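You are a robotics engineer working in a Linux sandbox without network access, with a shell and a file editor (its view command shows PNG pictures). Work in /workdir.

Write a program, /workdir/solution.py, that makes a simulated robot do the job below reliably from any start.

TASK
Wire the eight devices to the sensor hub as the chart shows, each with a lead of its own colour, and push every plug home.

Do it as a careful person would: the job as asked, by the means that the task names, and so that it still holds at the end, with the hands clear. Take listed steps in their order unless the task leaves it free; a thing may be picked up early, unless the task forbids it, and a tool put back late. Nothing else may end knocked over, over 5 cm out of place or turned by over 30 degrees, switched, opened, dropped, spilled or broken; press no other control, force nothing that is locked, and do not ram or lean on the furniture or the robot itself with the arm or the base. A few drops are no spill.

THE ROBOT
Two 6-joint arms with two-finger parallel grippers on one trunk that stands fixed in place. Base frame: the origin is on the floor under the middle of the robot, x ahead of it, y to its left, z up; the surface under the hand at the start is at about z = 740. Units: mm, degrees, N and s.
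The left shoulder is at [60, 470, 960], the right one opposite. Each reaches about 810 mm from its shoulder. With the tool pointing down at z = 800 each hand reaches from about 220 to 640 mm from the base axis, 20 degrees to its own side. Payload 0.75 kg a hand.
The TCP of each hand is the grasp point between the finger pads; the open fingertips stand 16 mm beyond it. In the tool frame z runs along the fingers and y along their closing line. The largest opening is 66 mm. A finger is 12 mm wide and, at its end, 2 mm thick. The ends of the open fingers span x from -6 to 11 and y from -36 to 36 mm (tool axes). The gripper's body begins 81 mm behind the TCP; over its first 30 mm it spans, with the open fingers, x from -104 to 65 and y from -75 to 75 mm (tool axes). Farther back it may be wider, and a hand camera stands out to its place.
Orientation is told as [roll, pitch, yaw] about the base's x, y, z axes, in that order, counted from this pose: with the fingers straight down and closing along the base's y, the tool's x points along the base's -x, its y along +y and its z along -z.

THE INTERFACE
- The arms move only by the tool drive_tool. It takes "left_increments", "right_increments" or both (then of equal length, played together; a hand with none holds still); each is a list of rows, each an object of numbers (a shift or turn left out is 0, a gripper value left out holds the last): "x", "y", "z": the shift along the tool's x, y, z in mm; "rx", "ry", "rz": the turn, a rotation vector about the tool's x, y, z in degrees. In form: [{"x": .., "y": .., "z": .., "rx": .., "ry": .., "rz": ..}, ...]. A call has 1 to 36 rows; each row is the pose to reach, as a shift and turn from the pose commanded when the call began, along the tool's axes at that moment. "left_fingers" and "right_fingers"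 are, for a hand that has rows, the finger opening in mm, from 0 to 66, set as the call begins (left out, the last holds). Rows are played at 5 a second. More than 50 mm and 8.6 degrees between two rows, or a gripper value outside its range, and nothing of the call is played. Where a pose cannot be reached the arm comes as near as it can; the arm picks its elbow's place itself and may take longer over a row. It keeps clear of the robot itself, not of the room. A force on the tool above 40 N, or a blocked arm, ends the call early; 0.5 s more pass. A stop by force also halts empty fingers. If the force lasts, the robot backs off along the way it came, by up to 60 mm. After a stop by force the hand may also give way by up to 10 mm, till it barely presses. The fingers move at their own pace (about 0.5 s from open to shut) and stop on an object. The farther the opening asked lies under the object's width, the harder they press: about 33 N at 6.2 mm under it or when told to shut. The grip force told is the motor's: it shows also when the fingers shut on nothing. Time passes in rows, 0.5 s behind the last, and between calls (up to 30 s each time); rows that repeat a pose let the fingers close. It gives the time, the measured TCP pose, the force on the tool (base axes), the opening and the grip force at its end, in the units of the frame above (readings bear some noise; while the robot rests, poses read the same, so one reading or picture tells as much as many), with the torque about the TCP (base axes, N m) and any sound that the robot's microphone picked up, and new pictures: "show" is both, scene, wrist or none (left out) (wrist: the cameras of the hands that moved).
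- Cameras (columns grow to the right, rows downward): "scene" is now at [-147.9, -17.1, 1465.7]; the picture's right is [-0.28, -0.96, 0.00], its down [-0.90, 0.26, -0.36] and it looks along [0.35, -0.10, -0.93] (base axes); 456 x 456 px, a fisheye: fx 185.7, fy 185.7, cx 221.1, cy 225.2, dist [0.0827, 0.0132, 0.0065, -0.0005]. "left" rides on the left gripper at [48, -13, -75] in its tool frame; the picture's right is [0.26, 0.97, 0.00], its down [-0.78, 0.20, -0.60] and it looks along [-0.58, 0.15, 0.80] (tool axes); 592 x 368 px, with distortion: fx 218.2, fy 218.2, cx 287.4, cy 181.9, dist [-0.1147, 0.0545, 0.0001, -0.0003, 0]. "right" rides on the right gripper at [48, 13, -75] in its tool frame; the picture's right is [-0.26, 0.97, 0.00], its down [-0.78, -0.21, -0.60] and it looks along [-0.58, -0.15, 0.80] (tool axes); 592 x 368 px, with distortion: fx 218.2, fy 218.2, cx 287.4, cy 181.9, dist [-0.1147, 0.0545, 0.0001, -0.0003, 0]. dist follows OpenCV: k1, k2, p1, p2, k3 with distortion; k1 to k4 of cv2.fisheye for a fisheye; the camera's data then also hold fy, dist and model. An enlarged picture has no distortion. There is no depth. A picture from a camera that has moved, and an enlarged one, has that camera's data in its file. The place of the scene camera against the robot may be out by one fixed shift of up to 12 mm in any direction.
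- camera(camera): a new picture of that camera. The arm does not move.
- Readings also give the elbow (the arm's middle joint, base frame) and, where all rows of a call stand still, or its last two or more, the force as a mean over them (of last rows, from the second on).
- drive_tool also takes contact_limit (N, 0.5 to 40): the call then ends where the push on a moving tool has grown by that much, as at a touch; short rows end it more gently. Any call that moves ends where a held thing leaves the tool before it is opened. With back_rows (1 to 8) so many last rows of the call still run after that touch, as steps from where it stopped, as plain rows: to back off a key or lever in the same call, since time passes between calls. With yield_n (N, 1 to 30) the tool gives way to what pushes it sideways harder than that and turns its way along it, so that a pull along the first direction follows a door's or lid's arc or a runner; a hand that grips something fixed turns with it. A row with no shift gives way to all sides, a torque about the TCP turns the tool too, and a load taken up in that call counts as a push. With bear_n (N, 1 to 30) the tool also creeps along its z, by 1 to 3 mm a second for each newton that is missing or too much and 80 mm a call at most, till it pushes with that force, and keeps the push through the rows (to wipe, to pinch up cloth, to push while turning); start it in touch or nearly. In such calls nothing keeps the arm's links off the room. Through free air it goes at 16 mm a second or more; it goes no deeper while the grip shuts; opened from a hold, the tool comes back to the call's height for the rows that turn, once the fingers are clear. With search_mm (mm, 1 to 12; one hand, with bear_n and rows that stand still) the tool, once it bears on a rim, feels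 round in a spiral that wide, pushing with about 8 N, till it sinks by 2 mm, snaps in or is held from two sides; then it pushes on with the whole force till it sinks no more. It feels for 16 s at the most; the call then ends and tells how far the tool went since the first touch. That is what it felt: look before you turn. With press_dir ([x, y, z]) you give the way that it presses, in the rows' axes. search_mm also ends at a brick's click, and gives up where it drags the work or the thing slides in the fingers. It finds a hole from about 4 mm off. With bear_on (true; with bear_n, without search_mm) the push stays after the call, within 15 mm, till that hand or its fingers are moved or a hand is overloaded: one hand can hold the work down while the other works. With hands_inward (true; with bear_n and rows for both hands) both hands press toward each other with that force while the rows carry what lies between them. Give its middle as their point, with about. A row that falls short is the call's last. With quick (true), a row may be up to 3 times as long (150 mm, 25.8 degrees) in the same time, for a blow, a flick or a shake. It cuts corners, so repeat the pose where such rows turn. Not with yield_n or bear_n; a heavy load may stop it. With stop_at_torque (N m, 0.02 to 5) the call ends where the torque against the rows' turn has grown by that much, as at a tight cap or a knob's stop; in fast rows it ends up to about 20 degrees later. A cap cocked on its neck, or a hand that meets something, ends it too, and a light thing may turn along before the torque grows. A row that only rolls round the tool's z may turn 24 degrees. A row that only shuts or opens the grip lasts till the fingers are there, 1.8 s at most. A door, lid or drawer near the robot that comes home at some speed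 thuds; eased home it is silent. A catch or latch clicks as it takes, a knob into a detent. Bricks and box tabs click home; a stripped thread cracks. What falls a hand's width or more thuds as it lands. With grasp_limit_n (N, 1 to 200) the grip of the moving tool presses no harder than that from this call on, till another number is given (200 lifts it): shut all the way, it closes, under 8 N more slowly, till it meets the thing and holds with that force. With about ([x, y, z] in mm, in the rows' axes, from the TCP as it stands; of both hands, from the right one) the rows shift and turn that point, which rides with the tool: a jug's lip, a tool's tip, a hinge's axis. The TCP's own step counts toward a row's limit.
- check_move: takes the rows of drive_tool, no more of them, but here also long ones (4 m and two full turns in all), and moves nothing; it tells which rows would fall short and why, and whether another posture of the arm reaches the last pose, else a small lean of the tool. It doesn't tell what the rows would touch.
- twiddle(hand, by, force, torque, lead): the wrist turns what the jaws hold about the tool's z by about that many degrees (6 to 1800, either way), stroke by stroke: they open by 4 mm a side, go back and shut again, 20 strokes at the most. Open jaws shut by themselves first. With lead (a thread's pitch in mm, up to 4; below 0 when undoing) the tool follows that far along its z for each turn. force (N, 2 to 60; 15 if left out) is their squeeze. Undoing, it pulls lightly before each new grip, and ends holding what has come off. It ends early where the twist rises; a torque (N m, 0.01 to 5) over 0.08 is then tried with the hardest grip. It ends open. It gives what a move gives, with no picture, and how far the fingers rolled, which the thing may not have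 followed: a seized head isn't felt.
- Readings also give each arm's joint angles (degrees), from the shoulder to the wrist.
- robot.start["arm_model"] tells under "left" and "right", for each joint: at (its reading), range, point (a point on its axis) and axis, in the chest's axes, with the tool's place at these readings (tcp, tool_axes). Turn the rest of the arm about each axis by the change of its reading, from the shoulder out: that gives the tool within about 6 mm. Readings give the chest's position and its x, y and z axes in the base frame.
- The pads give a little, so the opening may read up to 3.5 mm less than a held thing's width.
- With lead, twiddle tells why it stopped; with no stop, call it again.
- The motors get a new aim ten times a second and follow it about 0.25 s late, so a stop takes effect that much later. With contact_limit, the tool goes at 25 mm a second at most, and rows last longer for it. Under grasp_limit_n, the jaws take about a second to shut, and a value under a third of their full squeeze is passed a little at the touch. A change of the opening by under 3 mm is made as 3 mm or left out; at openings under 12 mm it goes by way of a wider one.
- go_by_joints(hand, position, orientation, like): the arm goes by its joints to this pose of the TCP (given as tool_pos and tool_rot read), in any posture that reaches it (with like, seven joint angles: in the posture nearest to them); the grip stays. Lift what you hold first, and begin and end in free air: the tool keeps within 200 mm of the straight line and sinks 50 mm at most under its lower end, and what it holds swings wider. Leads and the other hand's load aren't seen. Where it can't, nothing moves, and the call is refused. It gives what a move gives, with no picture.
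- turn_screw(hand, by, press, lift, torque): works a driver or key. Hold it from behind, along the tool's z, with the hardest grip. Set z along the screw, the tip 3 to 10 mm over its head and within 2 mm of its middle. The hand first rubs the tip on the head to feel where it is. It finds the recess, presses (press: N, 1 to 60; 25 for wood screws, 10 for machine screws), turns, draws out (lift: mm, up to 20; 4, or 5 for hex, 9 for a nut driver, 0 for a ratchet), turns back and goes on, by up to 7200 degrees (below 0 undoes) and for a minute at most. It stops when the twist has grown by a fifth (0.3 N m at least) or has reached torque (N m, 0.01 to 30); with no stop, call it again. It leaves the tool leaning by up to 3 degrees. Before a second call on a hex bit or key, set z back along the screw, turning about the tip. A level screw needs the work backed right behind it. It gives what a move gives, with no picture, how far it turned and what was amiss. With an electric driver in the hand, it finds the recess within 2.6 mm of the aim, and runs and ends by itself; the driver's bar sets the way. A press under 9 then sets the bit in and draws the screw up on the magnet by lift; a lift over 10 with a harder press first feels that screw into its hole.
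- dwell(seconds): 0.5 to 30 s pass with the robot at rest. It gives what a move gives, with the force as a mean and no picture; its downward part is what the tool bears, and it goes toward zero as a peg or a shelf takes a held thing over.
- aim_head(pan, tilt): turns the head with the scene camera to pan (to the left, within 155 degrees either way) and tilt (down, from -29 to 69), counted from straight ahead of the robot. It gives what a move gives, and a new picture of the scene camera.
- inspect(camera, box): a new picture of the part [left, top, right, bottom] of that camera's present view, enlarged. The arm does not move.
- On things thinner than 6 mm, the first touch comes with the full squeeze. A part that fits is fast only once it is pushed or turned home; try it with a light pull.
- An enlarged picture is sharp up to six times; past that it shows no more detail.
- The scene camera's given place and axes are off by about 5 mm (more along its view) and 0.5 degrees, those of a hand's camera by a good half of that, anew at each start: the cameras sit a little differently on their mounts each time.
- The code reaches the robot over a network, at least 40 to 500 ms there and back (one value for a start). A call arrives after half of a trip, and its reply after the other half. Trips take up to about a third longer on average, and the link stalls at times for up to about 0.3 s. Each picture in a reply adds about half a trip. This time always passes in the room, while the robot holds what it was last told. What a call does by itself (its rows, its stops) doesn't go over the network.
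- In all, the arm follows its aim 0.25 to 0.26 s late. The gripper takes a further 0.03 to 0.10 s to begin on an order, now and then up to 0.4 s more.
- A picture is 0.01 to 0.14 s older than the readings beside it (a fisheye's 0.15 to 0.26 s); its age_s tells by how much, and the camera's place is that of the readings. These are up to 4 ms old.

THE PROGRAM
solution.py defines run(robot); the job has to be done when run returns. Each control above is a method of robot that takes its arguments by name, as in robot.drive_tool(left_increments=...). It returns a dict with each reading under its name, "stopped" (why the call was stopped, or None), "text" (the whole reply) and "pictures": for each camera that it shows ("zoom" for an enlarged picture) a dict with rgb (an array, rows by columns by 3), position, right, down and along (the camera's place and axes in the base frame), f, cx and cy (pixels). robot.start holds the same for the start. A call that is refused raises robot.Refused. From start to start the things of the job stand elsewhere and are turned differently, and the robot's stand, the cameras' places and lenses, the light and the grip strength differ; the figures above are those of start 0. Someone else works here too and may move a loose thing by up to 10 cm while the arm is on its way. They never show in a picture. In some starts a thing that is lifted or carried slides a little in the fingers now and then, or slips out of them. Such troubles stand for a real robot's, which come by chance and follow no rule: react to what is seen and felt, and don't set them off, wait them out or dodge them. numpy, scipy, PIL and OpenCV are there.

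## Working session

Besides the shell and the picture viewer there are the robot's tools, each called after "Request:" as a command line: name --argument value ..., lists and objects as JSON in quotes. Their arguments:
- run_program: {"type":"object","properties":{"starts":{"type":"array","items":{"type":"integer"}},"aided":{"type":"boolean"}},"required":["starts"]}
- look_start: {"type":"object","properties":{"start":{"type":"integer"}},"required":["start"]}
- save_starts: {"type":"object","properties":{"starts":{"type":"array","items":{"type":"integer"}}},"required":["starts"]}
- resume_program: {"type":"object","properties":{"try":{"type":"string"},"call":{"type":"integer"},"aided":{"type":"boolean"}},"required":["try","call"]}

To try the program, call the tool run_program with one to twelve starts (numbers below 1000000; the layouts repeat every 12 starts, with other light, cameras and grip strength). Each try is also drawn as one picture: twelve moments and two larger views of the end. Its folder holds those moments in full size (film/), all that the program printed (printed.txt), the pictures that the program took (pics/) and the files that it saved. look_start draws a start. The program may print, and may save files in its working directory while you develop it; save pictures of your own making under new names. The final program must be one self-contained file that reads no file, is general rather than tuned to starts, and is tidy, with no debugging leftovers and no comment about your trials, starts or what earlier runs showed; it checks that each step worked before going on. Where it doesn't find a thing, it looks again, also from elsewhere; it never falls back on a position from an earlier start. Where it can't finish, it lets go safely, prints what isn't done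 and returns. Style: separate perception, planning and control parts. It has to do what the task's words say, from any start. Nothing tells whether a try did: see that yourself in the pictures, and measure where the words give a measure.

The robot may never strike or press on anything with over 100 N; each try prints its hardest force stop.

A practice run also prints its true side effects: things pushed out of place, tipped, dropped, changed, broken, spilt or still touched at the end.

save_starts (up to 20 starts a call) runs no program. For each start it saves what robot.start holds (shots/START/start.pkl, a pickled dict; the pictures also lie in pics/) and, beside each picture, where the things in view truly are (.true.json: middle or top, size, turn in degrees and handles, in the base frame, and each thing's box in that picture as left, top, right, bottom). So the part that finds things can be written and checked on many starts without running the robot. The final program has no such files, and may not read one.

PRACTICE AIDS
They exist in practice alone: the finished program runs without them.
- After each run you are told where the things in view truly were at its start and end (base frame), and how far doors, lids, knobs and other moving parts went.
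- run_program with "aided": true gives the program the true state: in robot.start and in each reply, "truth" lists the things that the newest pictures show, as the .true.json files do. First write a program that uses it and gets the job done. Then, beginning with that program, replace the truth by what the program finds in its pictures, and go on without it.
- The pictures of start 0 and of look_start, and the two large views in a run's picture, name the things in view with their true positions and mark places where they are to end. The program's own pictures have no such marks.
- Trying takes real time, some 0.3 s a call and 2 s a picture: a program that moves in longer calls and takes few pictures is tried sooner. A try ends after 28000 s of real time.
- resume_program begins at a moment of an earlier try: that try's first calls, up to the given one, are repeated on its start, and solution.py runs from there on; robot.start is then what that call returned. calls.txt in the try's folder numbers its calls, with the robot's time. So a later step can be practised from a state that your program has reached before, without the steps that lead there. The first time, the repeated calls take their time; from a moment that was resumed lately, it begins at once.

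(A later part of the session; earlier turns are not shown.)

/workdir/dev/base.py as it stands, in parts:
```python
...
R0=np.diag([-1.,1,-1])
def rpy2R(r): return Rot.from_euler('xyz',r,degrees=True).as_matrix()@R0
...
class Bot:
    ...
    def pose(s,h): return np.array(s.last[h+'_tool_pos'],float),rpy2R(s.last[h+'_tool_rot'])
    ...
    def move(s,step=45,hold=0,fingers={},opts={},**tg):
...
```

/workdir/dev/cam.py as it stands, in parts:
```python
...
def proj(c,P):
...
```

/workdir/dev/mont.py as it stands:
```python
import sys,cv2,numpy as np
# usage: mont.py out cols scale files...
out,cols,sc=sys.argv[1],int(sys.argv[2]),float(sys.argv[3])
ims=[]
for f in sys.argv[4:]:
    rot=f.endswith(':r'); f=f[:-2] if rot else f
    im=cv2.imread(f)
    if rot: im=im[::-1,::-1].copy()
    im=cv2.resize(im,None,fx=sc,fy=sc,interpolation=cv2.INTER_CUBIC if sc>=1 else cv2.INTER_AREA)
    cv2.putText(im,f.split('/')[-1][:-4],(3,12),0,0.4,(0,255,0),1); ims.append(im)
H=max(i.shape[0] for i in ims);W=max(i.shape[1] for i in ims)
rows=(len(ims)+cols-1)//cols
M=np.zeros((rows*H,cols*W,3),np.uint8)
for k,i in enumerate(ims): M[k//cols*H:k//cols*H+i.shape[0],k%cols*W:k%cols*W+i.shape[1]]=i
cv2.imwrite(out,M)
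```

View /tmp/m.png

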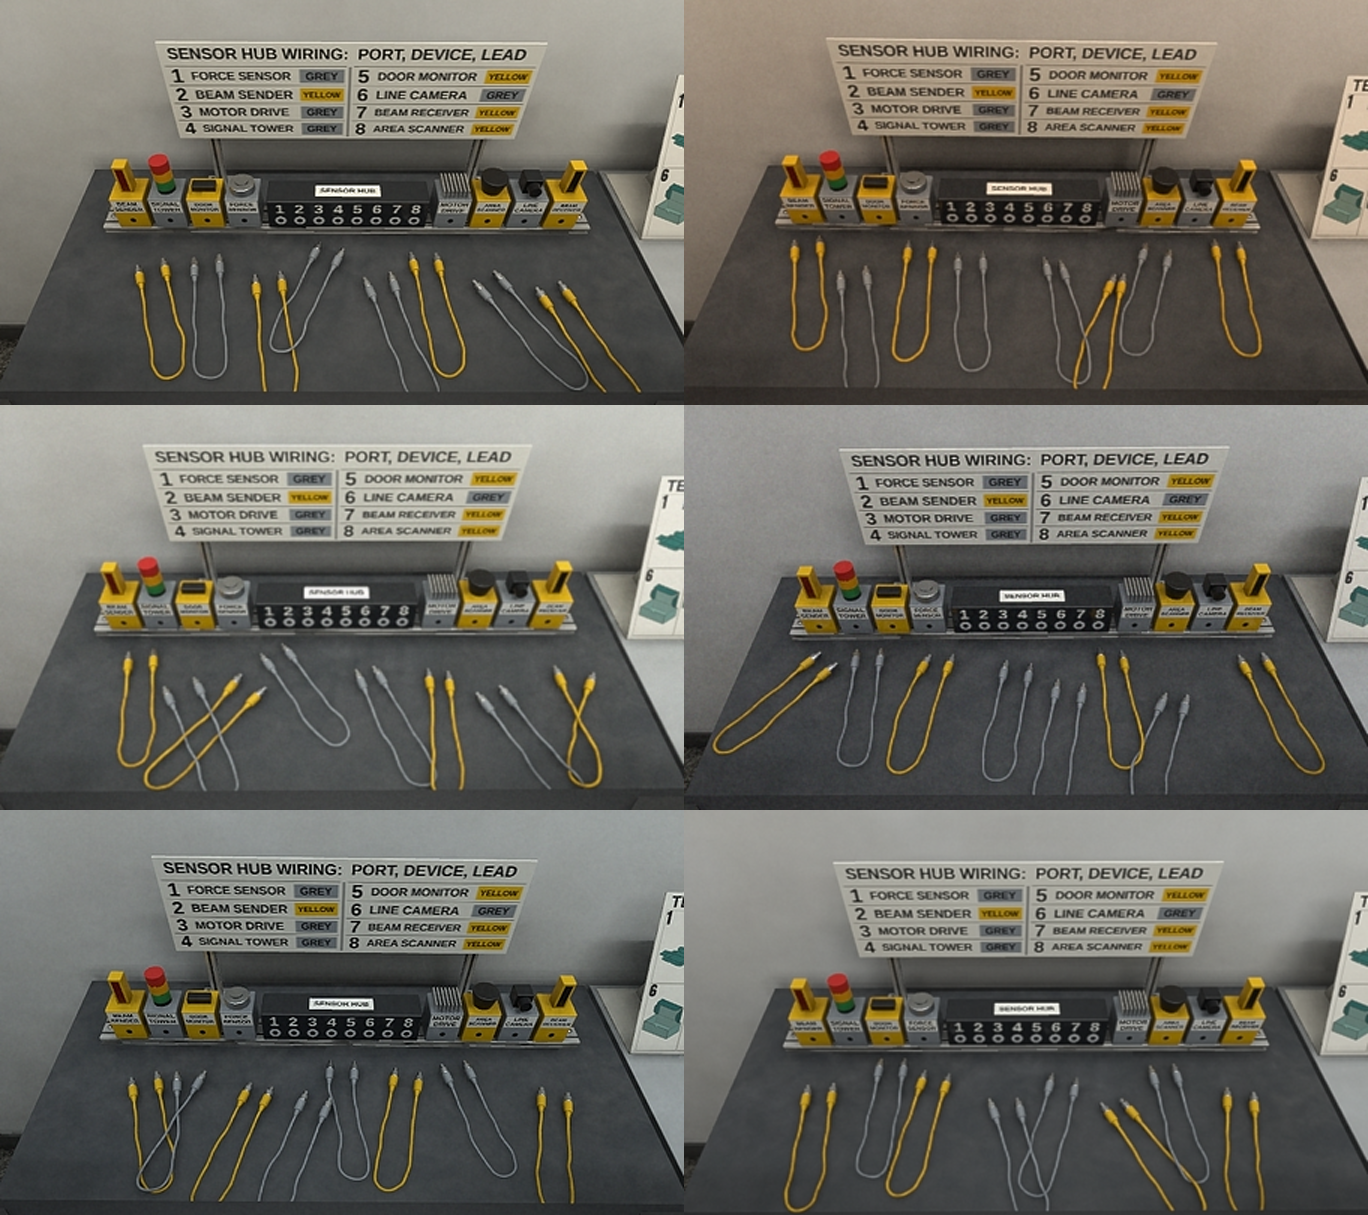

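View /tmp/m2.png

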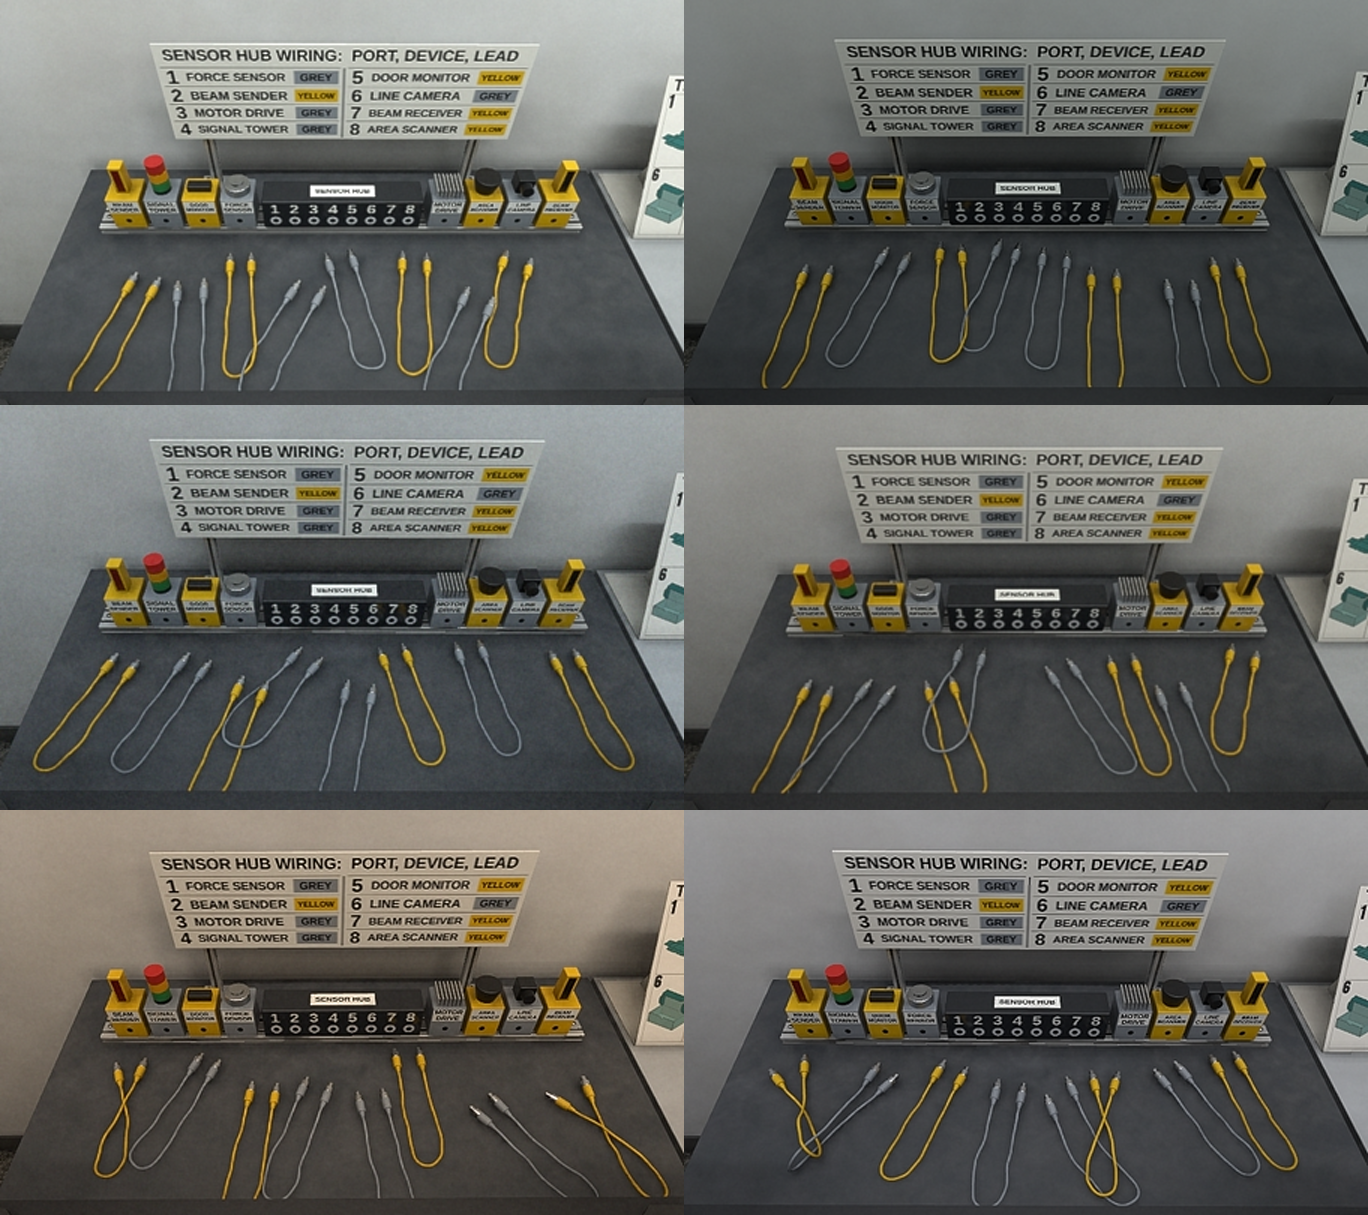

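```bash
cd /workdir; cat >> dev/base.py <<'EOF'
class Rec:
    """records every call and reply"""
    def __init__(s,robot): s._r=robot; s.start=robot.start; s.Refused=robot.Refused; s.log=[('start',{},robot.start)]
    def __getattr__(s,n):
        f=getattr(s._r,n)
        def g(**k):
            r=f(**k); s.log.append((n,k,r)); return r
        return g
    def save(s): pickle.dump(s.log,open('log.pkl','wb'))
def brief(r,h):
    return f"t={r['clock']} pos={r[h+'_tool_pos']} rot={r[h+'_tool_rot']} F={r.get(h+'_mean force',r[h+'_ft_force'])} w={r[h+'_gripper_width']} g={r[h+'_grasp_force']} stop={r['stopped']}"
EOF
cat dev/base.py > solution.py; cat >> solution.py <<'EOF'
def run(robot):
    robot=Rec(robot); b=Bot(robot)
    import os; print(os.getcwd(), os.path.exists('/workdir/dev/base.py'))
    t0=time.time()
    R=rpy2R([0,-25,0])
    b.move(left=([330,330,900],R),right=([330,-330,900],R),hold=2)
    for (x,z) in ((420,830),(500,800)):
      ys=(330,230,130,30) if x==420 else (30,130,230,330)
      for y in ys:
        r=b.move(left=([x,y,z],R),right=([x,y-360,z],R),hold=2,opts=dict(show='wrist'))
        print(len(robot.log)-1,brief(r,'left')); print(brief(r,'right'))
        for c in ('left','right'):
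            r=robot.inspect(camera=c,box=[148,40,444,224])
    print(time.time()-t0)
    robot.save()
EOF
```

```text
(no output)
```

Request:
run_program --starts '[0]' --aided true

```text
start 0: the program ran to its end; ended at 31 s after 25 calls; force stops 0; side effects: none; picture: runs/005_start0/film.png
truly, at the start (base frame, mm): yellow lead middle [328.0, 282.0, 743.0]; yellow plug middle [436.0, 346.0, 747.0], turned -70.0 degrees; yellow plug middle [452.0, 303.0, 747.0], turned -70.0 degrees; grey lead middle [332.0, 206.0, 743.0]; grey plug middle [452.0, 251.0, 747.0], turned -80.0 degrees; grey plug middle [460.0, 206.0, 747.0], turned -80.0 degrees; yellow lead middle [291.0, 91.0, 743.0]; yellow plug middle [413.0, 134.0, 747.0], turned -81.0 degrees; yellow plug middle [421.0, 89.0, 747.0], turned -81.0 degrees; grey lead middle [371.0, 56.0, 744.0]; grey lead middle [292.0, -121.0, 743.0]; grey plug middle [408.0, -67.0, 747.0], turned -73.0 degrees; grey plug middle [420.0, -111.0, 747.0], turned -80.0 degrees; yellow lead middle [339.0, -184.0, 743.0]; yellow plug middle [467.0, -152.0, 747.0], turned -85.0 degrees; yellow plug middle [465.0, -197.0, 747.0], turned -86.0 degrees
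truly, at the end (base frame, mm): yellow lead middle [328.0, 282.0, 743.0]; yellow plug middle [436.0, 346.0, 747.0], turned -70.0 degrees; yellow plug middle [452.0, 303.0, 747.0], turned -70.0 degrees; grey lead middle [332.0, 206.0, 743.0]; grey plug middle [452.0, 251.0, 747.0], turned -80.0 degrees; grey plug middle [460.0, 206.0, 747.0], turned -80.0 degrees; yellow lead middle [291.0, 91.0, 743.0]; grey lead middle [371.0, 56.0, 744.0]; grey plug middle [494.0, 31.0, 747.0], turned -111.0 degrees; grey plug middle [478.0, -11.0, 747.0], turned -114.0 degrees; grey lead middle [292.0, -121.0, 743.0]; grey plug middle [408.0, -67.0, 747.0], turned -73.0 degrees; grey plug middle [420.0, -111.0, 747.0], turned -80.0 degrees; yellow lead middle [339.0, -184.0, 743.0]; yellow plug middle [467.0, -152.0, 747.0], turned -85.0 degrees; yellow plug middle [465.0, -197.0, 747.0], turned -86.0 degrees
/workdir/runs/005_start0 True
2 t=5.2 pos=[417.5, 328.5, 830.2] rot=[-0.7, -24.6, 0.3] F=[-7.07, 2.59, 2.2] w=66.0 g=0.1 stop=None
t=5.2 pos=[421.2, -32.4, 830.9] rot=[0.0, -25.0, -0.3] F=[-6.32, -10.45, 1.19] w=66.0 g=0.0 stop=None
5 t=8.6 pos=[419.2, 232.0, 830.2] rot=[-0.2, -24.8, -0.1] F=[-5.96, 5.95, 2.37] w=66.0 g=0.2 stop=None
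t=8.6 pos=[419.8, -129.4, 824.6] rot=[-0.2, -24.4, -0.1] F=[6.43, 8.79, -4.31] w=66.0 g=0.1 stop=None
8 t=12.0 pos=[419.7, 131.6, 829.9] rot=[0.1, -24.8, -0.4] F=[-5.83, 8.01, 1.77] w=66.0 g=0.0 stop=None
t=12.0 pos=[419.0, -227.8, 826.1] rot=[0.3, -24.4, -0.3] F=[6.47, 6.47, -4.22] w=66.0 g=0.0 stop=None
11 t=15.4 pos=[420.0, 31.5, 830.2] rot=[0.0, -24.9, 0.2] F=[-7.33, 10.97, 1.69] w=66.0 g=0.0 stop=None
t=15.4 pos=[419.0, -325.6, 828.3] rot=[0.5, -24.5, 0.0] F=[6.56, 4.58, -4.92] w=66.0 g=0.1 stop=None
14 t=18.7 pos=[499.2, 32.9, 798.5] rot=[0.0, -24.7, 0.4] F=[-10.28, 13.65, 1.9] w=66.0 g=0.0 stop=None
t=18.7 pos=[495.2, -326.1, 801.3] rot=[0.9, -24.7, -0.2] F=[-7.72, -2.35, 2.27] w=66.0 g=0.0 stop=None
17 t=22.0 pos=[499.1, 130.6, 789.4] rot=[0.2, -24.1, 0.3] F=[9.38, -9.74, -4.9] w=66.0 g=0.2 stop=None
t=22.0 pos=[496.5, -231.4, 800.8] rot=[0.5, -24.6, -0.2] F=[-7.25, -5.34, 3.1] w=66.0 g=0.1 stop=None
20 t=25.4 pos=[498.5, 227.9, 792.9] rot=[-0.2, -24.1, 0.4] F=[8.97, -5.96, -5.0] w=66.0 g=0.0 stop=None
t=25.4 pos=[496.3, -129.6, 800.6] rot=[0.0, -24.7, 0.2] F=[-7.82, -8.06, 2.56] w=66.0 g=0.1 stop=None
23 t=28.9 pos=[498.2, 327.0, 795.6] rot=[-0.6, -24.1, 0.4] F=[8.27, -3.82, -5.66] w=66.0 g=0.1 stop=None
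t=28.9 pos=[500.1, -30.2, 801.2] rot=[0.0, -24.8, -0.1] F=[-10.3, -12.57, 2.47] w=66.0 g=0.0 stop=None
53.49845623970032
```

```bash
cd /workdir; ls runs/005_start0/pics | grep png | tr '\n' ' '
```

```text
000_left.png 000_right.png 000_scene.png 002_left.png 002_right.png 004_zoom.png 005_zoom.png 006_left.png 006_right.png 007_zoom.png 008_zoom.png 009_left.png 009_right.png 011_zoom.png 012_zoom.png 013_left.png 013_right.png 014_zoom.png 015_zoom.png 016_left.png 016_right.png 018_zoom.png 019_zoom.png 020_left.png 020_right.png 021_zoom.png 022_zoom.png 023_left.png 023_right.png 025_zoom.png 026_zoom.png 027_left.png 027_right.png 028_zoom.png 029_zoom.png 
```

```bash
cd /workdir; P=runs/005_start0/pics; python3 dev/mont.py /tmp/m2.png 2 1.15 $P/006_left.png:r $P/007_zoom.png:r $P/013_left.png:r $P/014_zoom.png:r $P/023_left.png:r $P/025_zoom.png:r
```

```text
(no output)
```

View /tmp/m2.png

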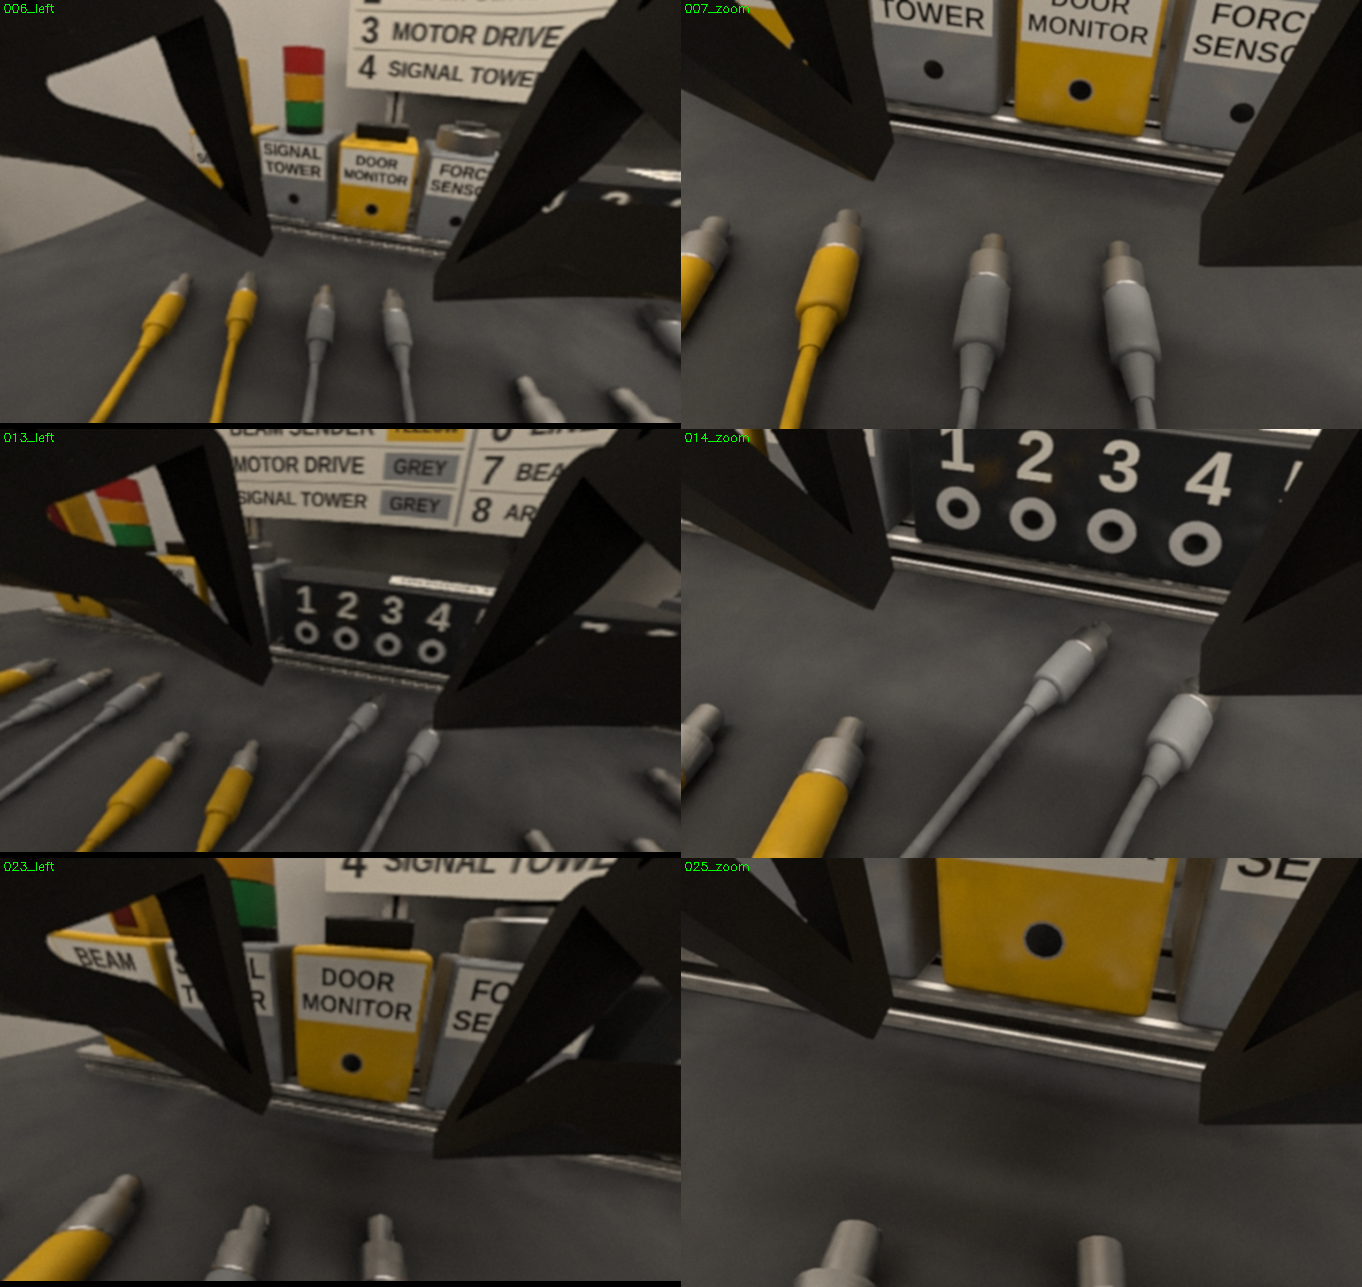

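```bash
cd /workdir; cat >> dev/base.py <<'EOF'
def toolR(yaw,lean): return Rot.from_euler('yz',[-lean,yaw],degrees=True).as_matrix()@R0
def settle(b,h,p,R,n=2,**kw):
    p=np.array(p,float); r=b.move(**{h:(p,R)},hold=2,**kw)
    for i in range(n):
        e=p-b.pose(h)[0]
        if np.linalg.norm(e)<1: break
        r=b.move(**{h:(b.cmd[h][0]+e,R)},hold=1)
    return r
EOF
cat dev/base.py > solution.py; cat >> solution.py <<'EOF'
def run(robot):
    robot=Rec(robot); b=Bot(robot); h='left'
    def say(s=''): print(len(robot.log)-1,s,brief(b.last,h))
    b.move(left=([330,330,900],toolR(0,20)),right=([200,-470,1000],toolR(0,0)),hold=2)
    settle(b,h,[445,335,800],toolR(-70,0)); say('side')
    robot.camera(camera=h); robot.inspect(camera=h,box=[200,80,400,204])
    R=toolR(10,20)
    b.move(left=([440,206,830],R))
    settle(b,h,[455,205,790],R,fingers={h:40}); say('above')
    robot.camera(camera=h); robot.inspect(camera=h,box=[200,60,400,184])
    settle(b,h,[452,205,762],R); say('down')
    robot.camera(camera=h)
    b.move(left=(b.cmd[h][0]-[0,0,20],R),step=4,opts=dict(contact_limit=8,show='wrist')); say('touch')
    robot.save()
EOF

```

```text
(no output)
```

Request:
run_program --starts '[0]' --aided true

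```text
start 0: the program ran to its end; ended at 24 s after 16 calls; force stops 0; side effects: none; picture: runs/006_start0/film.png
truly, at the start (base frame, mm): yellow lead middle [328.0, 282.0, 743.0]; yellow plug middle [436.0, 346.0, 747.0], turned -70.0 degrees; yellow plug middle [452.0, 303.0, 747.0], turned -70.0 degrees; grey lead middle [332.0, 206.0, 743.0]; grey plug middle [452.0, 251.0, 747.0], turned -80.0 degrees; grey plug middle [460.0, 206.0, 747.0], turned -80.0 degrees; yellow lead middle [291.0, 91.0, 743.0]; yellow plug middle [413.0, 134.0, 747.0], turned -81.0 degrees; yellow plug middle [421.0, 89.0, 747.0], turned -81.0 degrees; grey lead middle [371.0, 56.0, 744.0]; grey lead middle [292.0, -121.0, 743.0]; grey plug middle [408.0, -67.0, 747.0], turned -73.0 degrees; grey plug middle [420.0, -111.0, 747.0], turned -80.0 degrees; yellow lead middle [339.0, -184.0, 743.0]; yellow plug middle [467.0, -152.0, 747.0], turned -85.0 degrees; yellow plug middle [465.0, -197.0, 747.0], turned -86.0 degrees
truly, at the end (base frame, mm): yellow lead middle [328.0, 282.0, 743.0]; yellow plug middle [436.0, 346.0, 747.0], turned -70.0 degrees; yellow plug middle [452.0, 303.0, 747.0], turned -70.0 degrees; grey lead middle [332.0, 206.0, 743.0]; grey plug middle [452.0, 251.0, 747.0], turned -80.0 degrees; grey plug middle [460.0, 206.0, 747.0], turned -80.0 degrees; yellow lead middle [291.0, 91.0, 743.0]; yellow plug middle [413.0, 134.0, 747.0], turned -81.0 degrees; yellow plug middle [421.0, 89.0, 747.0], turned -81.0 degrees; grey lead middle [371.0, 56.0, 744.0]; grey plug middle [494.0, 31.0, 747.0], turned -111.0 degrees; grey lead middle [292.0, -121.0, 743.0]; grey plug middle [408.0, -67.0, 747.0], turned -73.0 degrees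; yellow lead middle [339.0, -184.0, 743.0]; grey lead middle [306.0, -346.0, 743.0]; yellow lead middle [273.0, -430.0, 743.0]
3 side t=7.5 pos=[444.3, 335.3, 799.7] rot=[-0.6, -0.5, -70.1] F=[-8.8, 1.7, 1.3] w=66.0 g=0.0 stop=None
9 above t=15.9 pos=[455.4, 204.6, 789.8] rot=[0.1, -19.6, 9.8] F=[-4.0, 3.0, 1.9] w=40.0 g=0.1 stop=None
14 down t=21.1 pos=[450.8, 206.0, 760.8] rot=[-0.3, -20.1, 10.3] F=[-1.7, 3.1, 2.9] w=40.0 g=0.0 stop=None
16 touch t=23.3 pos=[450.8, 206.1, 759.4] rot=[-0.1, -20.1, 10.4] F=[-3.3, 2.1, 1.9] w=40.0 g=0.0 stop=stopped in row 4 (left hand): the force on the tool changed by as much as was asked; the commanded pose now lies on the row's line, as far along as the tool got
```

```bash
cd /workdir; P=runs/006_start0/pics; ls $P | grep png | tr '\n' ' '; python3 dev/mont.py /tmp/m2.png 2 1.15 $(ls $P/*.png | grep -v 000_ | sed 's/$/:r/')
```

```text
000_left.png 000_right.png 000_scene.png 005_left.png 006_zoom.png 012_left.png 013_zoom.png 018_left.png 019_left.png 
```

View /tmp/m2.png

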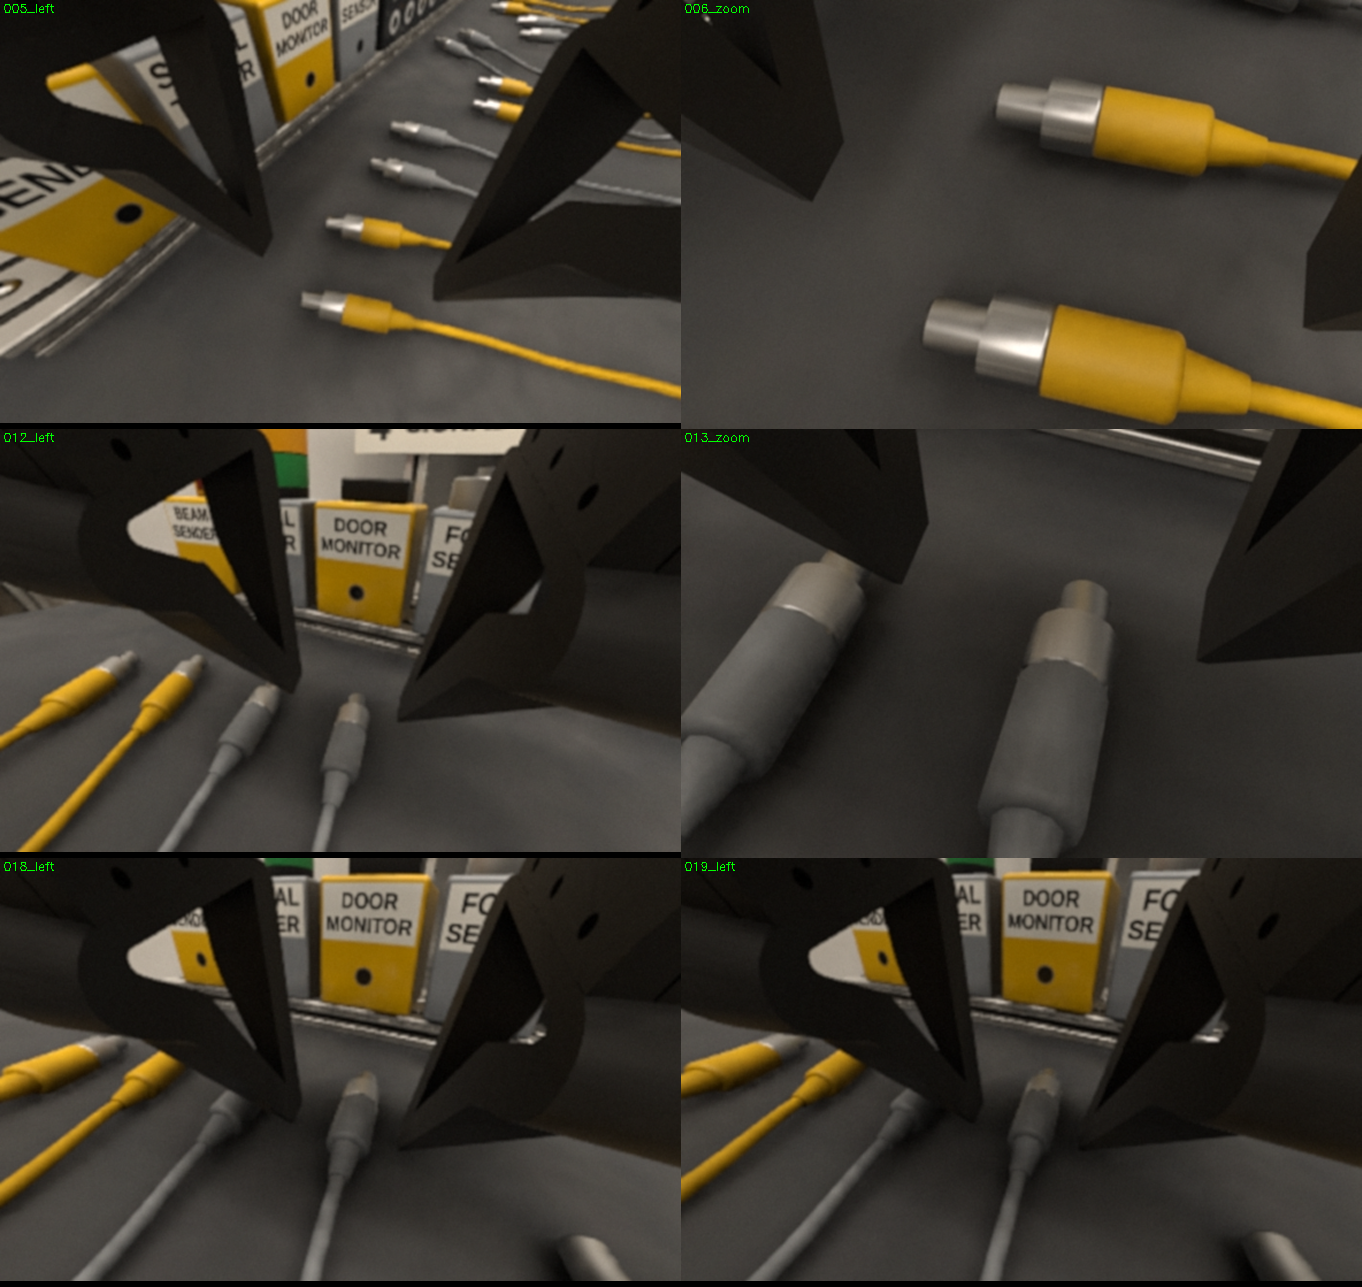

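```bash
cd /workdir; cat dev/base.py > solution.py; cat >> solution.py <<'EOF'
def run(robot):
    robot=Rec(robot); b=Bot(robot); h='left'
    def say(s=''): print(len(robot.log)-1,s,brief(b.last,h))
    p,R=b.pose(h)
    b.move(left=(p+[0,0,1],R),hold=3,fingers={h:0},opts=dict(show='wrist')); say('grip')
    R=toolR(0,20)
    b.move(left=([460,205,810],R),hold=2,opts=dict(show='wrist')); say('lift')
    robot.inspect(camera=h,box=[215,70,375,170])
    settle(b,h,[510,175,790],R); say('front')
    robot.camera(camera=h);robot.inspect(camera=h,box=[215,70,375,170])
    settle(b,h,[510,112,790],R); say('front')
    robot.camera(camera=h);robot.inspect(camera=h,box=[215,70,375,170])
    robot.aim_head(pan=0,tilt=50); robot.inspect(camera='scene',box=[140,170,230,260])
    print([t for t in b.last['truth'] if 'plug' in t['name']][2:4])
    robot.save()
EOF

```

```text
(no output)
```

Request:
resume_program --try "006_start0" --call 16 --aided true

```text
start 0: the program ran to its end; ended at 41 s after 15 calls; force stops 0; side effects: io plugb is still touched; picture: runs/007_start0/film.png
truly, at the start (base frame, mm): yellow lead middle [328.0, 282.0, 743.0]; yellow plug middle [436.0, 346.0, 747.0], turned -70.0 degrees; yellow plug middle [452.0, 303.0, 747.0], turned -70.0 degrees; grey lead middle [332.0, 206.0, 743.0]; grey plug middle [452.0, 251.0, 747.0], turned -80.0 degrees; grey plug middle [460.0, 206.0, 747.0], turned -80.0 degrees; yellow lead middle [291.0, 91.0, 743.0]; yellow plug middle [413.0, 134.0, 747.0], turned -81.0 degrees; yellow plug middle [421.0, 89.0, 747.0], turned -81.0 degrees; grey lead middle [371.0, 56.0, 744.0]; grey lead middle [292.0, -121.0, 743.0]; grey plug middle [408.0, -67.0, 747.0], turned -73.0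 degrees; grey plug middle [420.0, -111.0, 747.0], turned -80.0 degrees; yellow lead middle [339.0, -184.0, 743.0]; yellow plug middle [467.0, -152.0, 747.0], turned -85.0 degrees; yellow plug middle [465.0, -197.0, 747.0], turned -86.0 degrees
truly, at the end (base frame, mm): yellow lead middle [328.0, 282.0, 743.0]; yellow plug middle [436.0, 346.0, 747.0], turned -70.0 degrees; yellow plug middle [452.0, 303.0, 747.0], turned -70.0 degrees; grey lead middle [387.0, 160.0, 751.0]; grey plug middle [493.0, 255.0, 747.0], turned -60.0 degrees; grey plug middle [517.0, 113.0, 776.0], turned -91.0 degrees; yellow lead middle [291.0, 90.0, 743.0]; yellow plug middle [413.0, 134.0, 747.0], turned -80.0 degrees; yellow plug middle [421.0, 92.0, 747.0], turned -79.0 degrees; grey lead middle [378.0, 53.0, 744.0]; grey plug middle [495.0, 31.0, 747.0], turned -112.0 degrees; grey plug middle [494.0, -6.0, 747.0], turned -113.0 degrees; grey lead middle [292.0, -121.0, 743.0]; grey plug middle [408.0, -67.0, 747.0], turned -73.0 degrees; yellow lead middle [339.0, -184.0, 743.0]; grey lead middle [306.0, -346.0, 743.0]
1 grip t=25.3 pos=[451.2, 205.8, 759.4] rot=[-0.3, -20.3, 10.5] F=[2.12, -1.12, 0.56] w=13.3 g=32.8 stop=None
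2 lift t=27.2 pos=[454.3, 206.2, 799.8] rot=[0.8, -18.8, -0.2] F=[-0.54, -0.49, -5.89] w=13.3 g=33.1 stop=None
6 front t=32.3 pos=[509.3, 175.5, 789.4] rot=[-0.1, -19.6, 0.0] F=[-12.7, 8.7, 2.8] w=13.3 g=32.8 stop=None
11 front t=37.6 pos=[508.4, 112.0, 788.7] rot=[0.4, -19.6, -0.4] F=[-12.8, 11.6, 3.4] w=13.3 g=32.9 stop=None
[{'name': 'grey plug', 'centre': [493.0, 255.0, 747.0], 'size': [15.0, 15.0, 55.0], 'yaw': -60.0, 'tilt': 91, 'foot_top_z': [740.0, 755.0]}, {'name': 'grey plug', 'centre': [517.0, 114.0, 776.0], 'size': [15.0, 15.0, 55.0], 'yaw': -91.0, 'tilt': 89, 'foot_top_z': [767.0, 784.0]}]
```

```bash
cd /workdir; P=$(ls -d runs/007*)/pics; ls $P | grep png | tr '\n' ' '; python3 dev/mont.py /tmp/m2.png 2 1.15 $(ls $P/*.png | grep -v 000_ | grep -v scene| tail -8 | sed 's/$/:r/')
```

```text
020_left.png 022_left.png 023_left.png 024_zoom.png 029_left.png 030_zoom.png 035_left.png 036_zoom.png 037_scene.png 038_zoom.png 
```

View /tmp/m2.png

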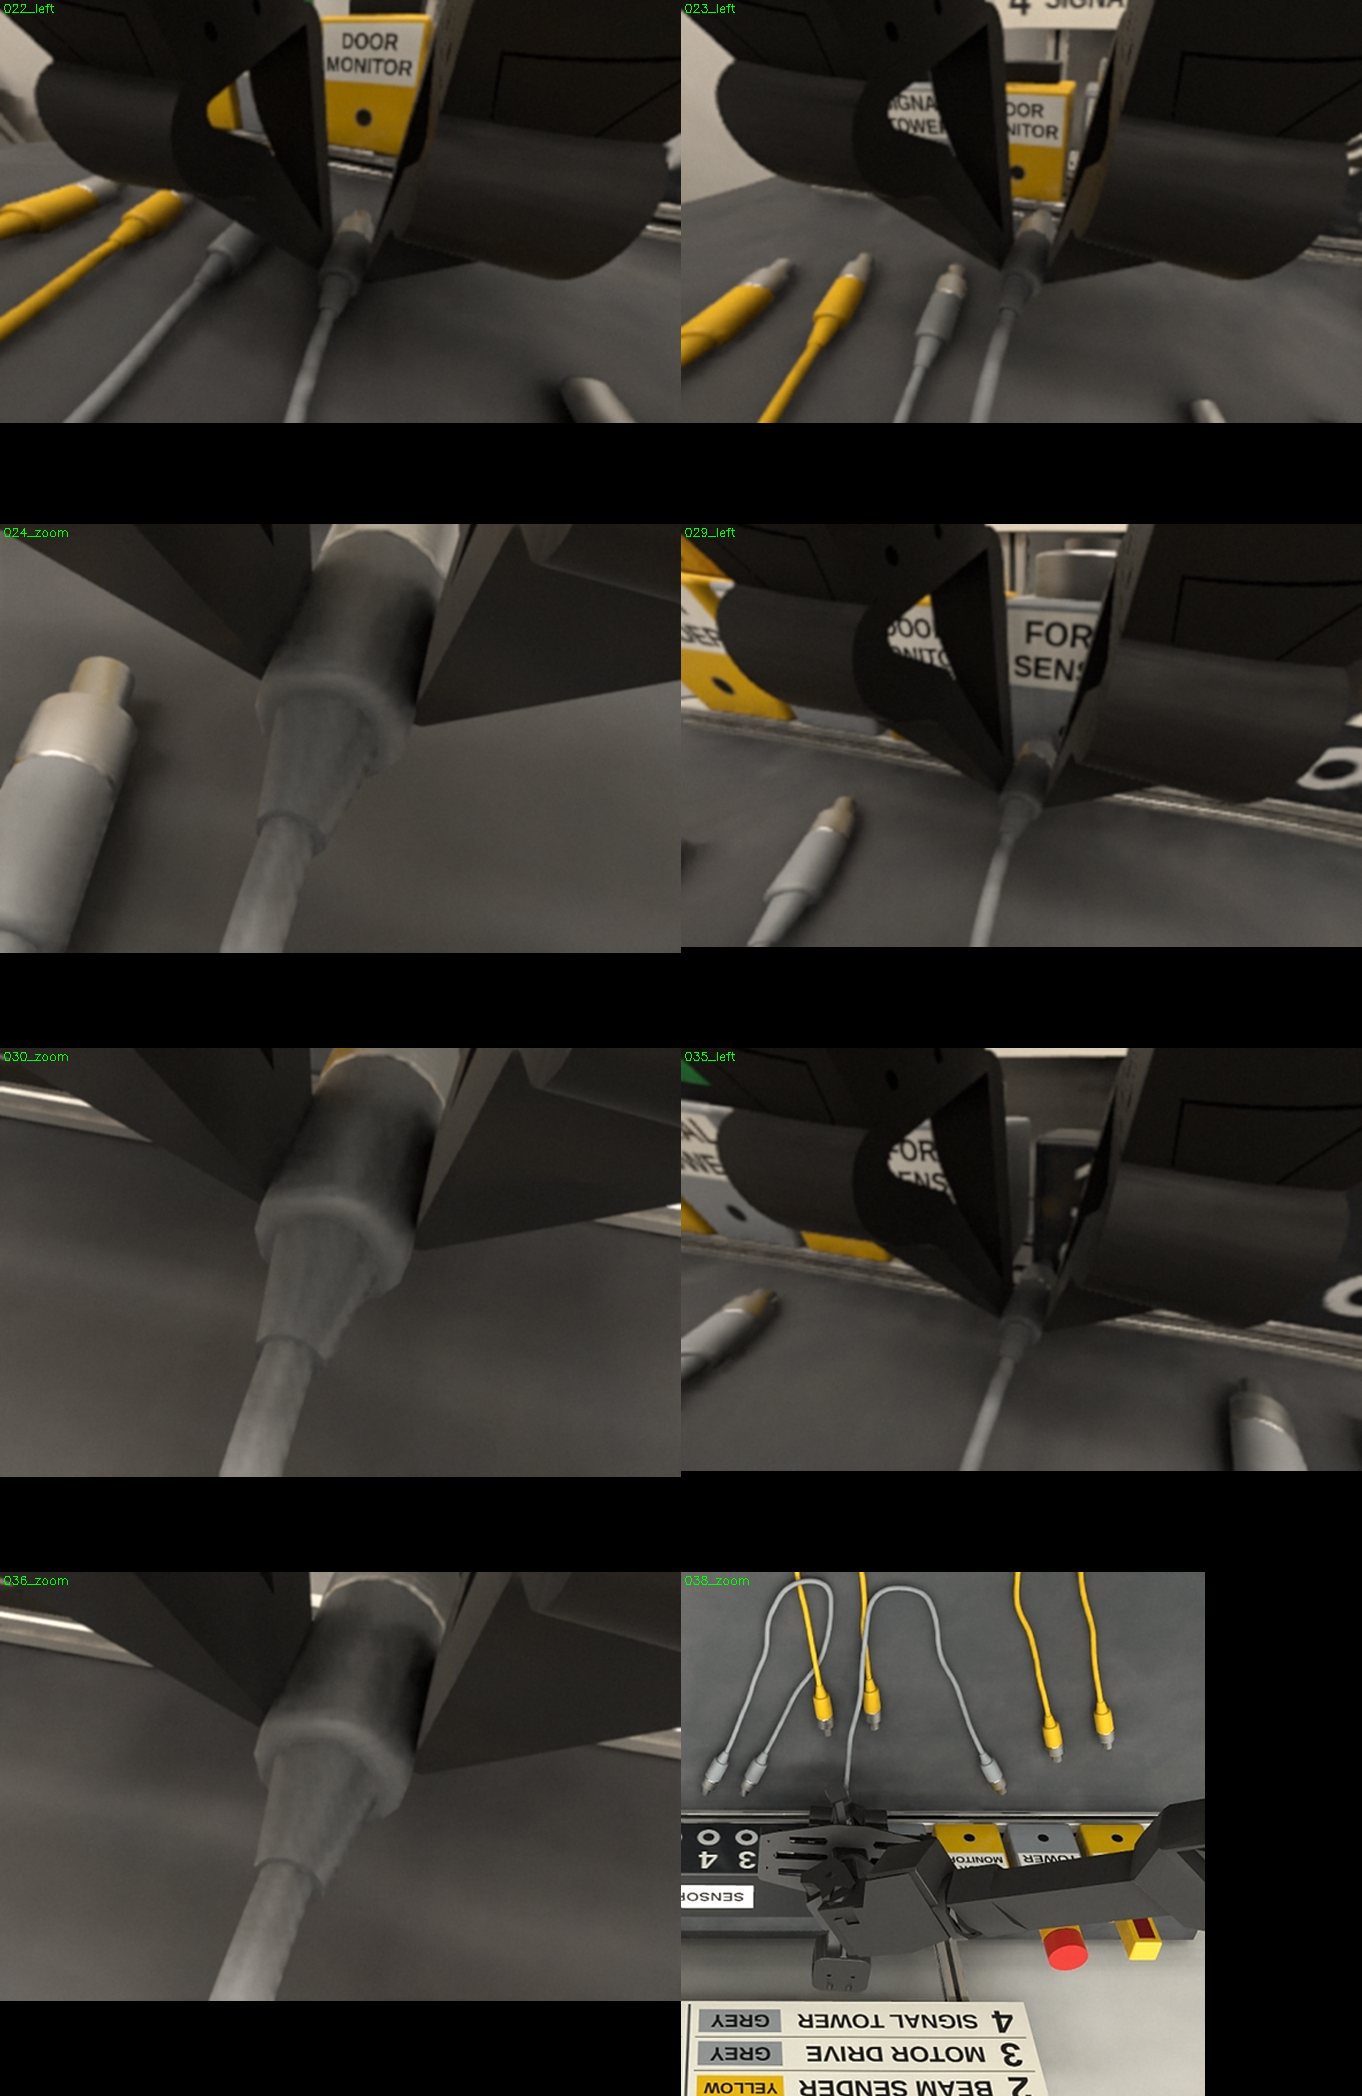

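```bash
cd /workdir; cat > dev/t1.py <<'EOF'
import sys; sys.path.insert(0,'dev')
from cam import *; import pickle
from scipy import ndimage as ndi
def warp(c,P):
    uv=proj(c,P).astype(np.float32); im=cv2.remap(c['rgb'],uv[...,0],uv[...,1],cv2.INTER_CUBIC,borderValue=0)
    h,w=c['rgb'].shape[:2]; ok=(uv[...,0]>1)&(uv[...,0]<w-2)&(uv[...,1]>1)&(uv[...,1]<h-2)
    return im,ok
out=[]
for s in range(12):
    L=pickle.load(open(f'runs/004_start{s}/log.pkl','rb'))
    Z=[r['pictures']['zoom'] for r in L[4:]]
    res=[]
    c=L[3]['pictures']['zoom']
    ys=np.arange(420,-420,-.5); xs=np.arange(660,500,-.5)
    X,Y=np.meshgrid(xs,ys,indexing='ij'); P=np.stack([X,Y,X*0+776],-1)
    M=np.zeros(X.shape+(3,),np.uint8)
    for z in Z[:2]:
        im,ok=warp(z,P); M[ok]=im[ok]
    g=cv2.cvtColor(M,cv2.COLOR_RGB2GRAY).astype(np.float32)
    d=ndi.gaussian_filter(g,8)-ndi.gaussian_filter(g,4)
    ring=np.zeros((49,49),np.float32); rr=np.hypot(*np.mgrid[-24:25,-24:25]/2); ring[(rr>5)&(rr<10)]=1
    sc=cv2.matchTemplate(g,ring,cv2.TM_CCOEFF_NORMED); pk=(sc==ndi.maximum_filter(sc,31))&(sc>.6)
    pts=np.array([(xs[i+24],ys[j+24],sc[i,j]) for i,j in zip(*np.nonzero(pk))]); pts=pts[np.abs(pts[:,1])<150]; pts=pts[np.argsort(-pts[:,2])[:8]]; pts=pts[np.argsort(-pts[:,1])]
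    print(s,pts[:,0].round(1),pts[:,1].round(1),c['position'],c['f'])
    if s<2: out.append(M[...,::-1])
cv2.imwrite('/tmp/m.png',np.vstack(out))
EOF
python3 dev/t1.py
```

```text
0 [560.  560.  560.  559.5 559.5 559.5 559.5] [  91.   54.   17.  -20.  -57.  -94. -131.] [-1.2010e+02  1.0000e-01  1.4901e+03] 337.6
1 [567.  566.5 566.  565.5 565.  564.5 564.  564. ] [ 116.    79.    42.     5.   -32.   -69.  -105.5 -142.5] [-1.201e+02  1.000e-01  1.490e+03] 337.6
2 [572.  572.  572.  572.  572.  572.5 572.5 572.5] [ 111.    74.    37.     0.5  -36.5  -73.5 -110.5 -147. ] [-119.9   -0.  1490.2] 337.6
3 [560.  560.  560.5 561.  561.  561.5 562. ] [  91.    54.    17.   -19.5  -56.5  -93.  -130. ] [-1.2000e+02  2.0000e-01  1.4901e+03] 337.6
4 [557.  556.5 556.5 556.  555.5 555.  554.5] [ 102.5   66.    29.5   -7.   -43.5  -79.5 -116. ] [-1.1990e+02  1.0000e-01  1.4902e+03] 337.6
5 [539.5 539.5 539.5 539.5 539.5 539.5 540. ] [  97.    60.5   24.   -12.5  -48.5  -85.  -121.5] [-1.2010e+02 -2.0000e-01  1.4902e+03] 337.6
6 [562.5 562.5 562.5 562.5 562.5 562.5 562.5] [ 100.    63.5   26.5  -10.   -47.   -83.5 -120. ] [-1.2000e+02  1.0000e-01  1.4903e+03] 337.6
7 [570.5 570.5 570.5 570.5 570.5 570.5 570.5] [  98.5   61.5   24.5  -13.   -50.   -87.  -124. ] [-1.1990e+02  1.0000e-01  1.4903e+03] 337.6
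8 [579.  579.  578.5 578.5 578.5 606.5 578.5 578. ] [ 100.    62.5   24.5  -13.   -50.5  -51.5  -88.  -125.5] [-1.2000e+02  1.0000e-01  1.4903e+03] 337.6
9 [562.5 562.5 562.5 562.5 562.5 562.5 562.5] [  97.    60.5   24.   -12.5  -49.5  -86.  -122.5] [-1.202e+02 -1.000e-01  1.490e+03] 337.6
10 [565.5 566.  566.5 566.5 567.  567.  567.5] [  99.5   63.    26.   -11.   -48.   -84.5 -121.5] [-119.9    0.  1490.3] 337.6
11 [557.5 557.5 557.  557.  556.5 556.5 556. ] [ 101.5   64.5   27.   -10.   -47.   -84.5 -121.5] [-1.2000e+02  1.0000e-01  1.4901e+03] 337.6
```

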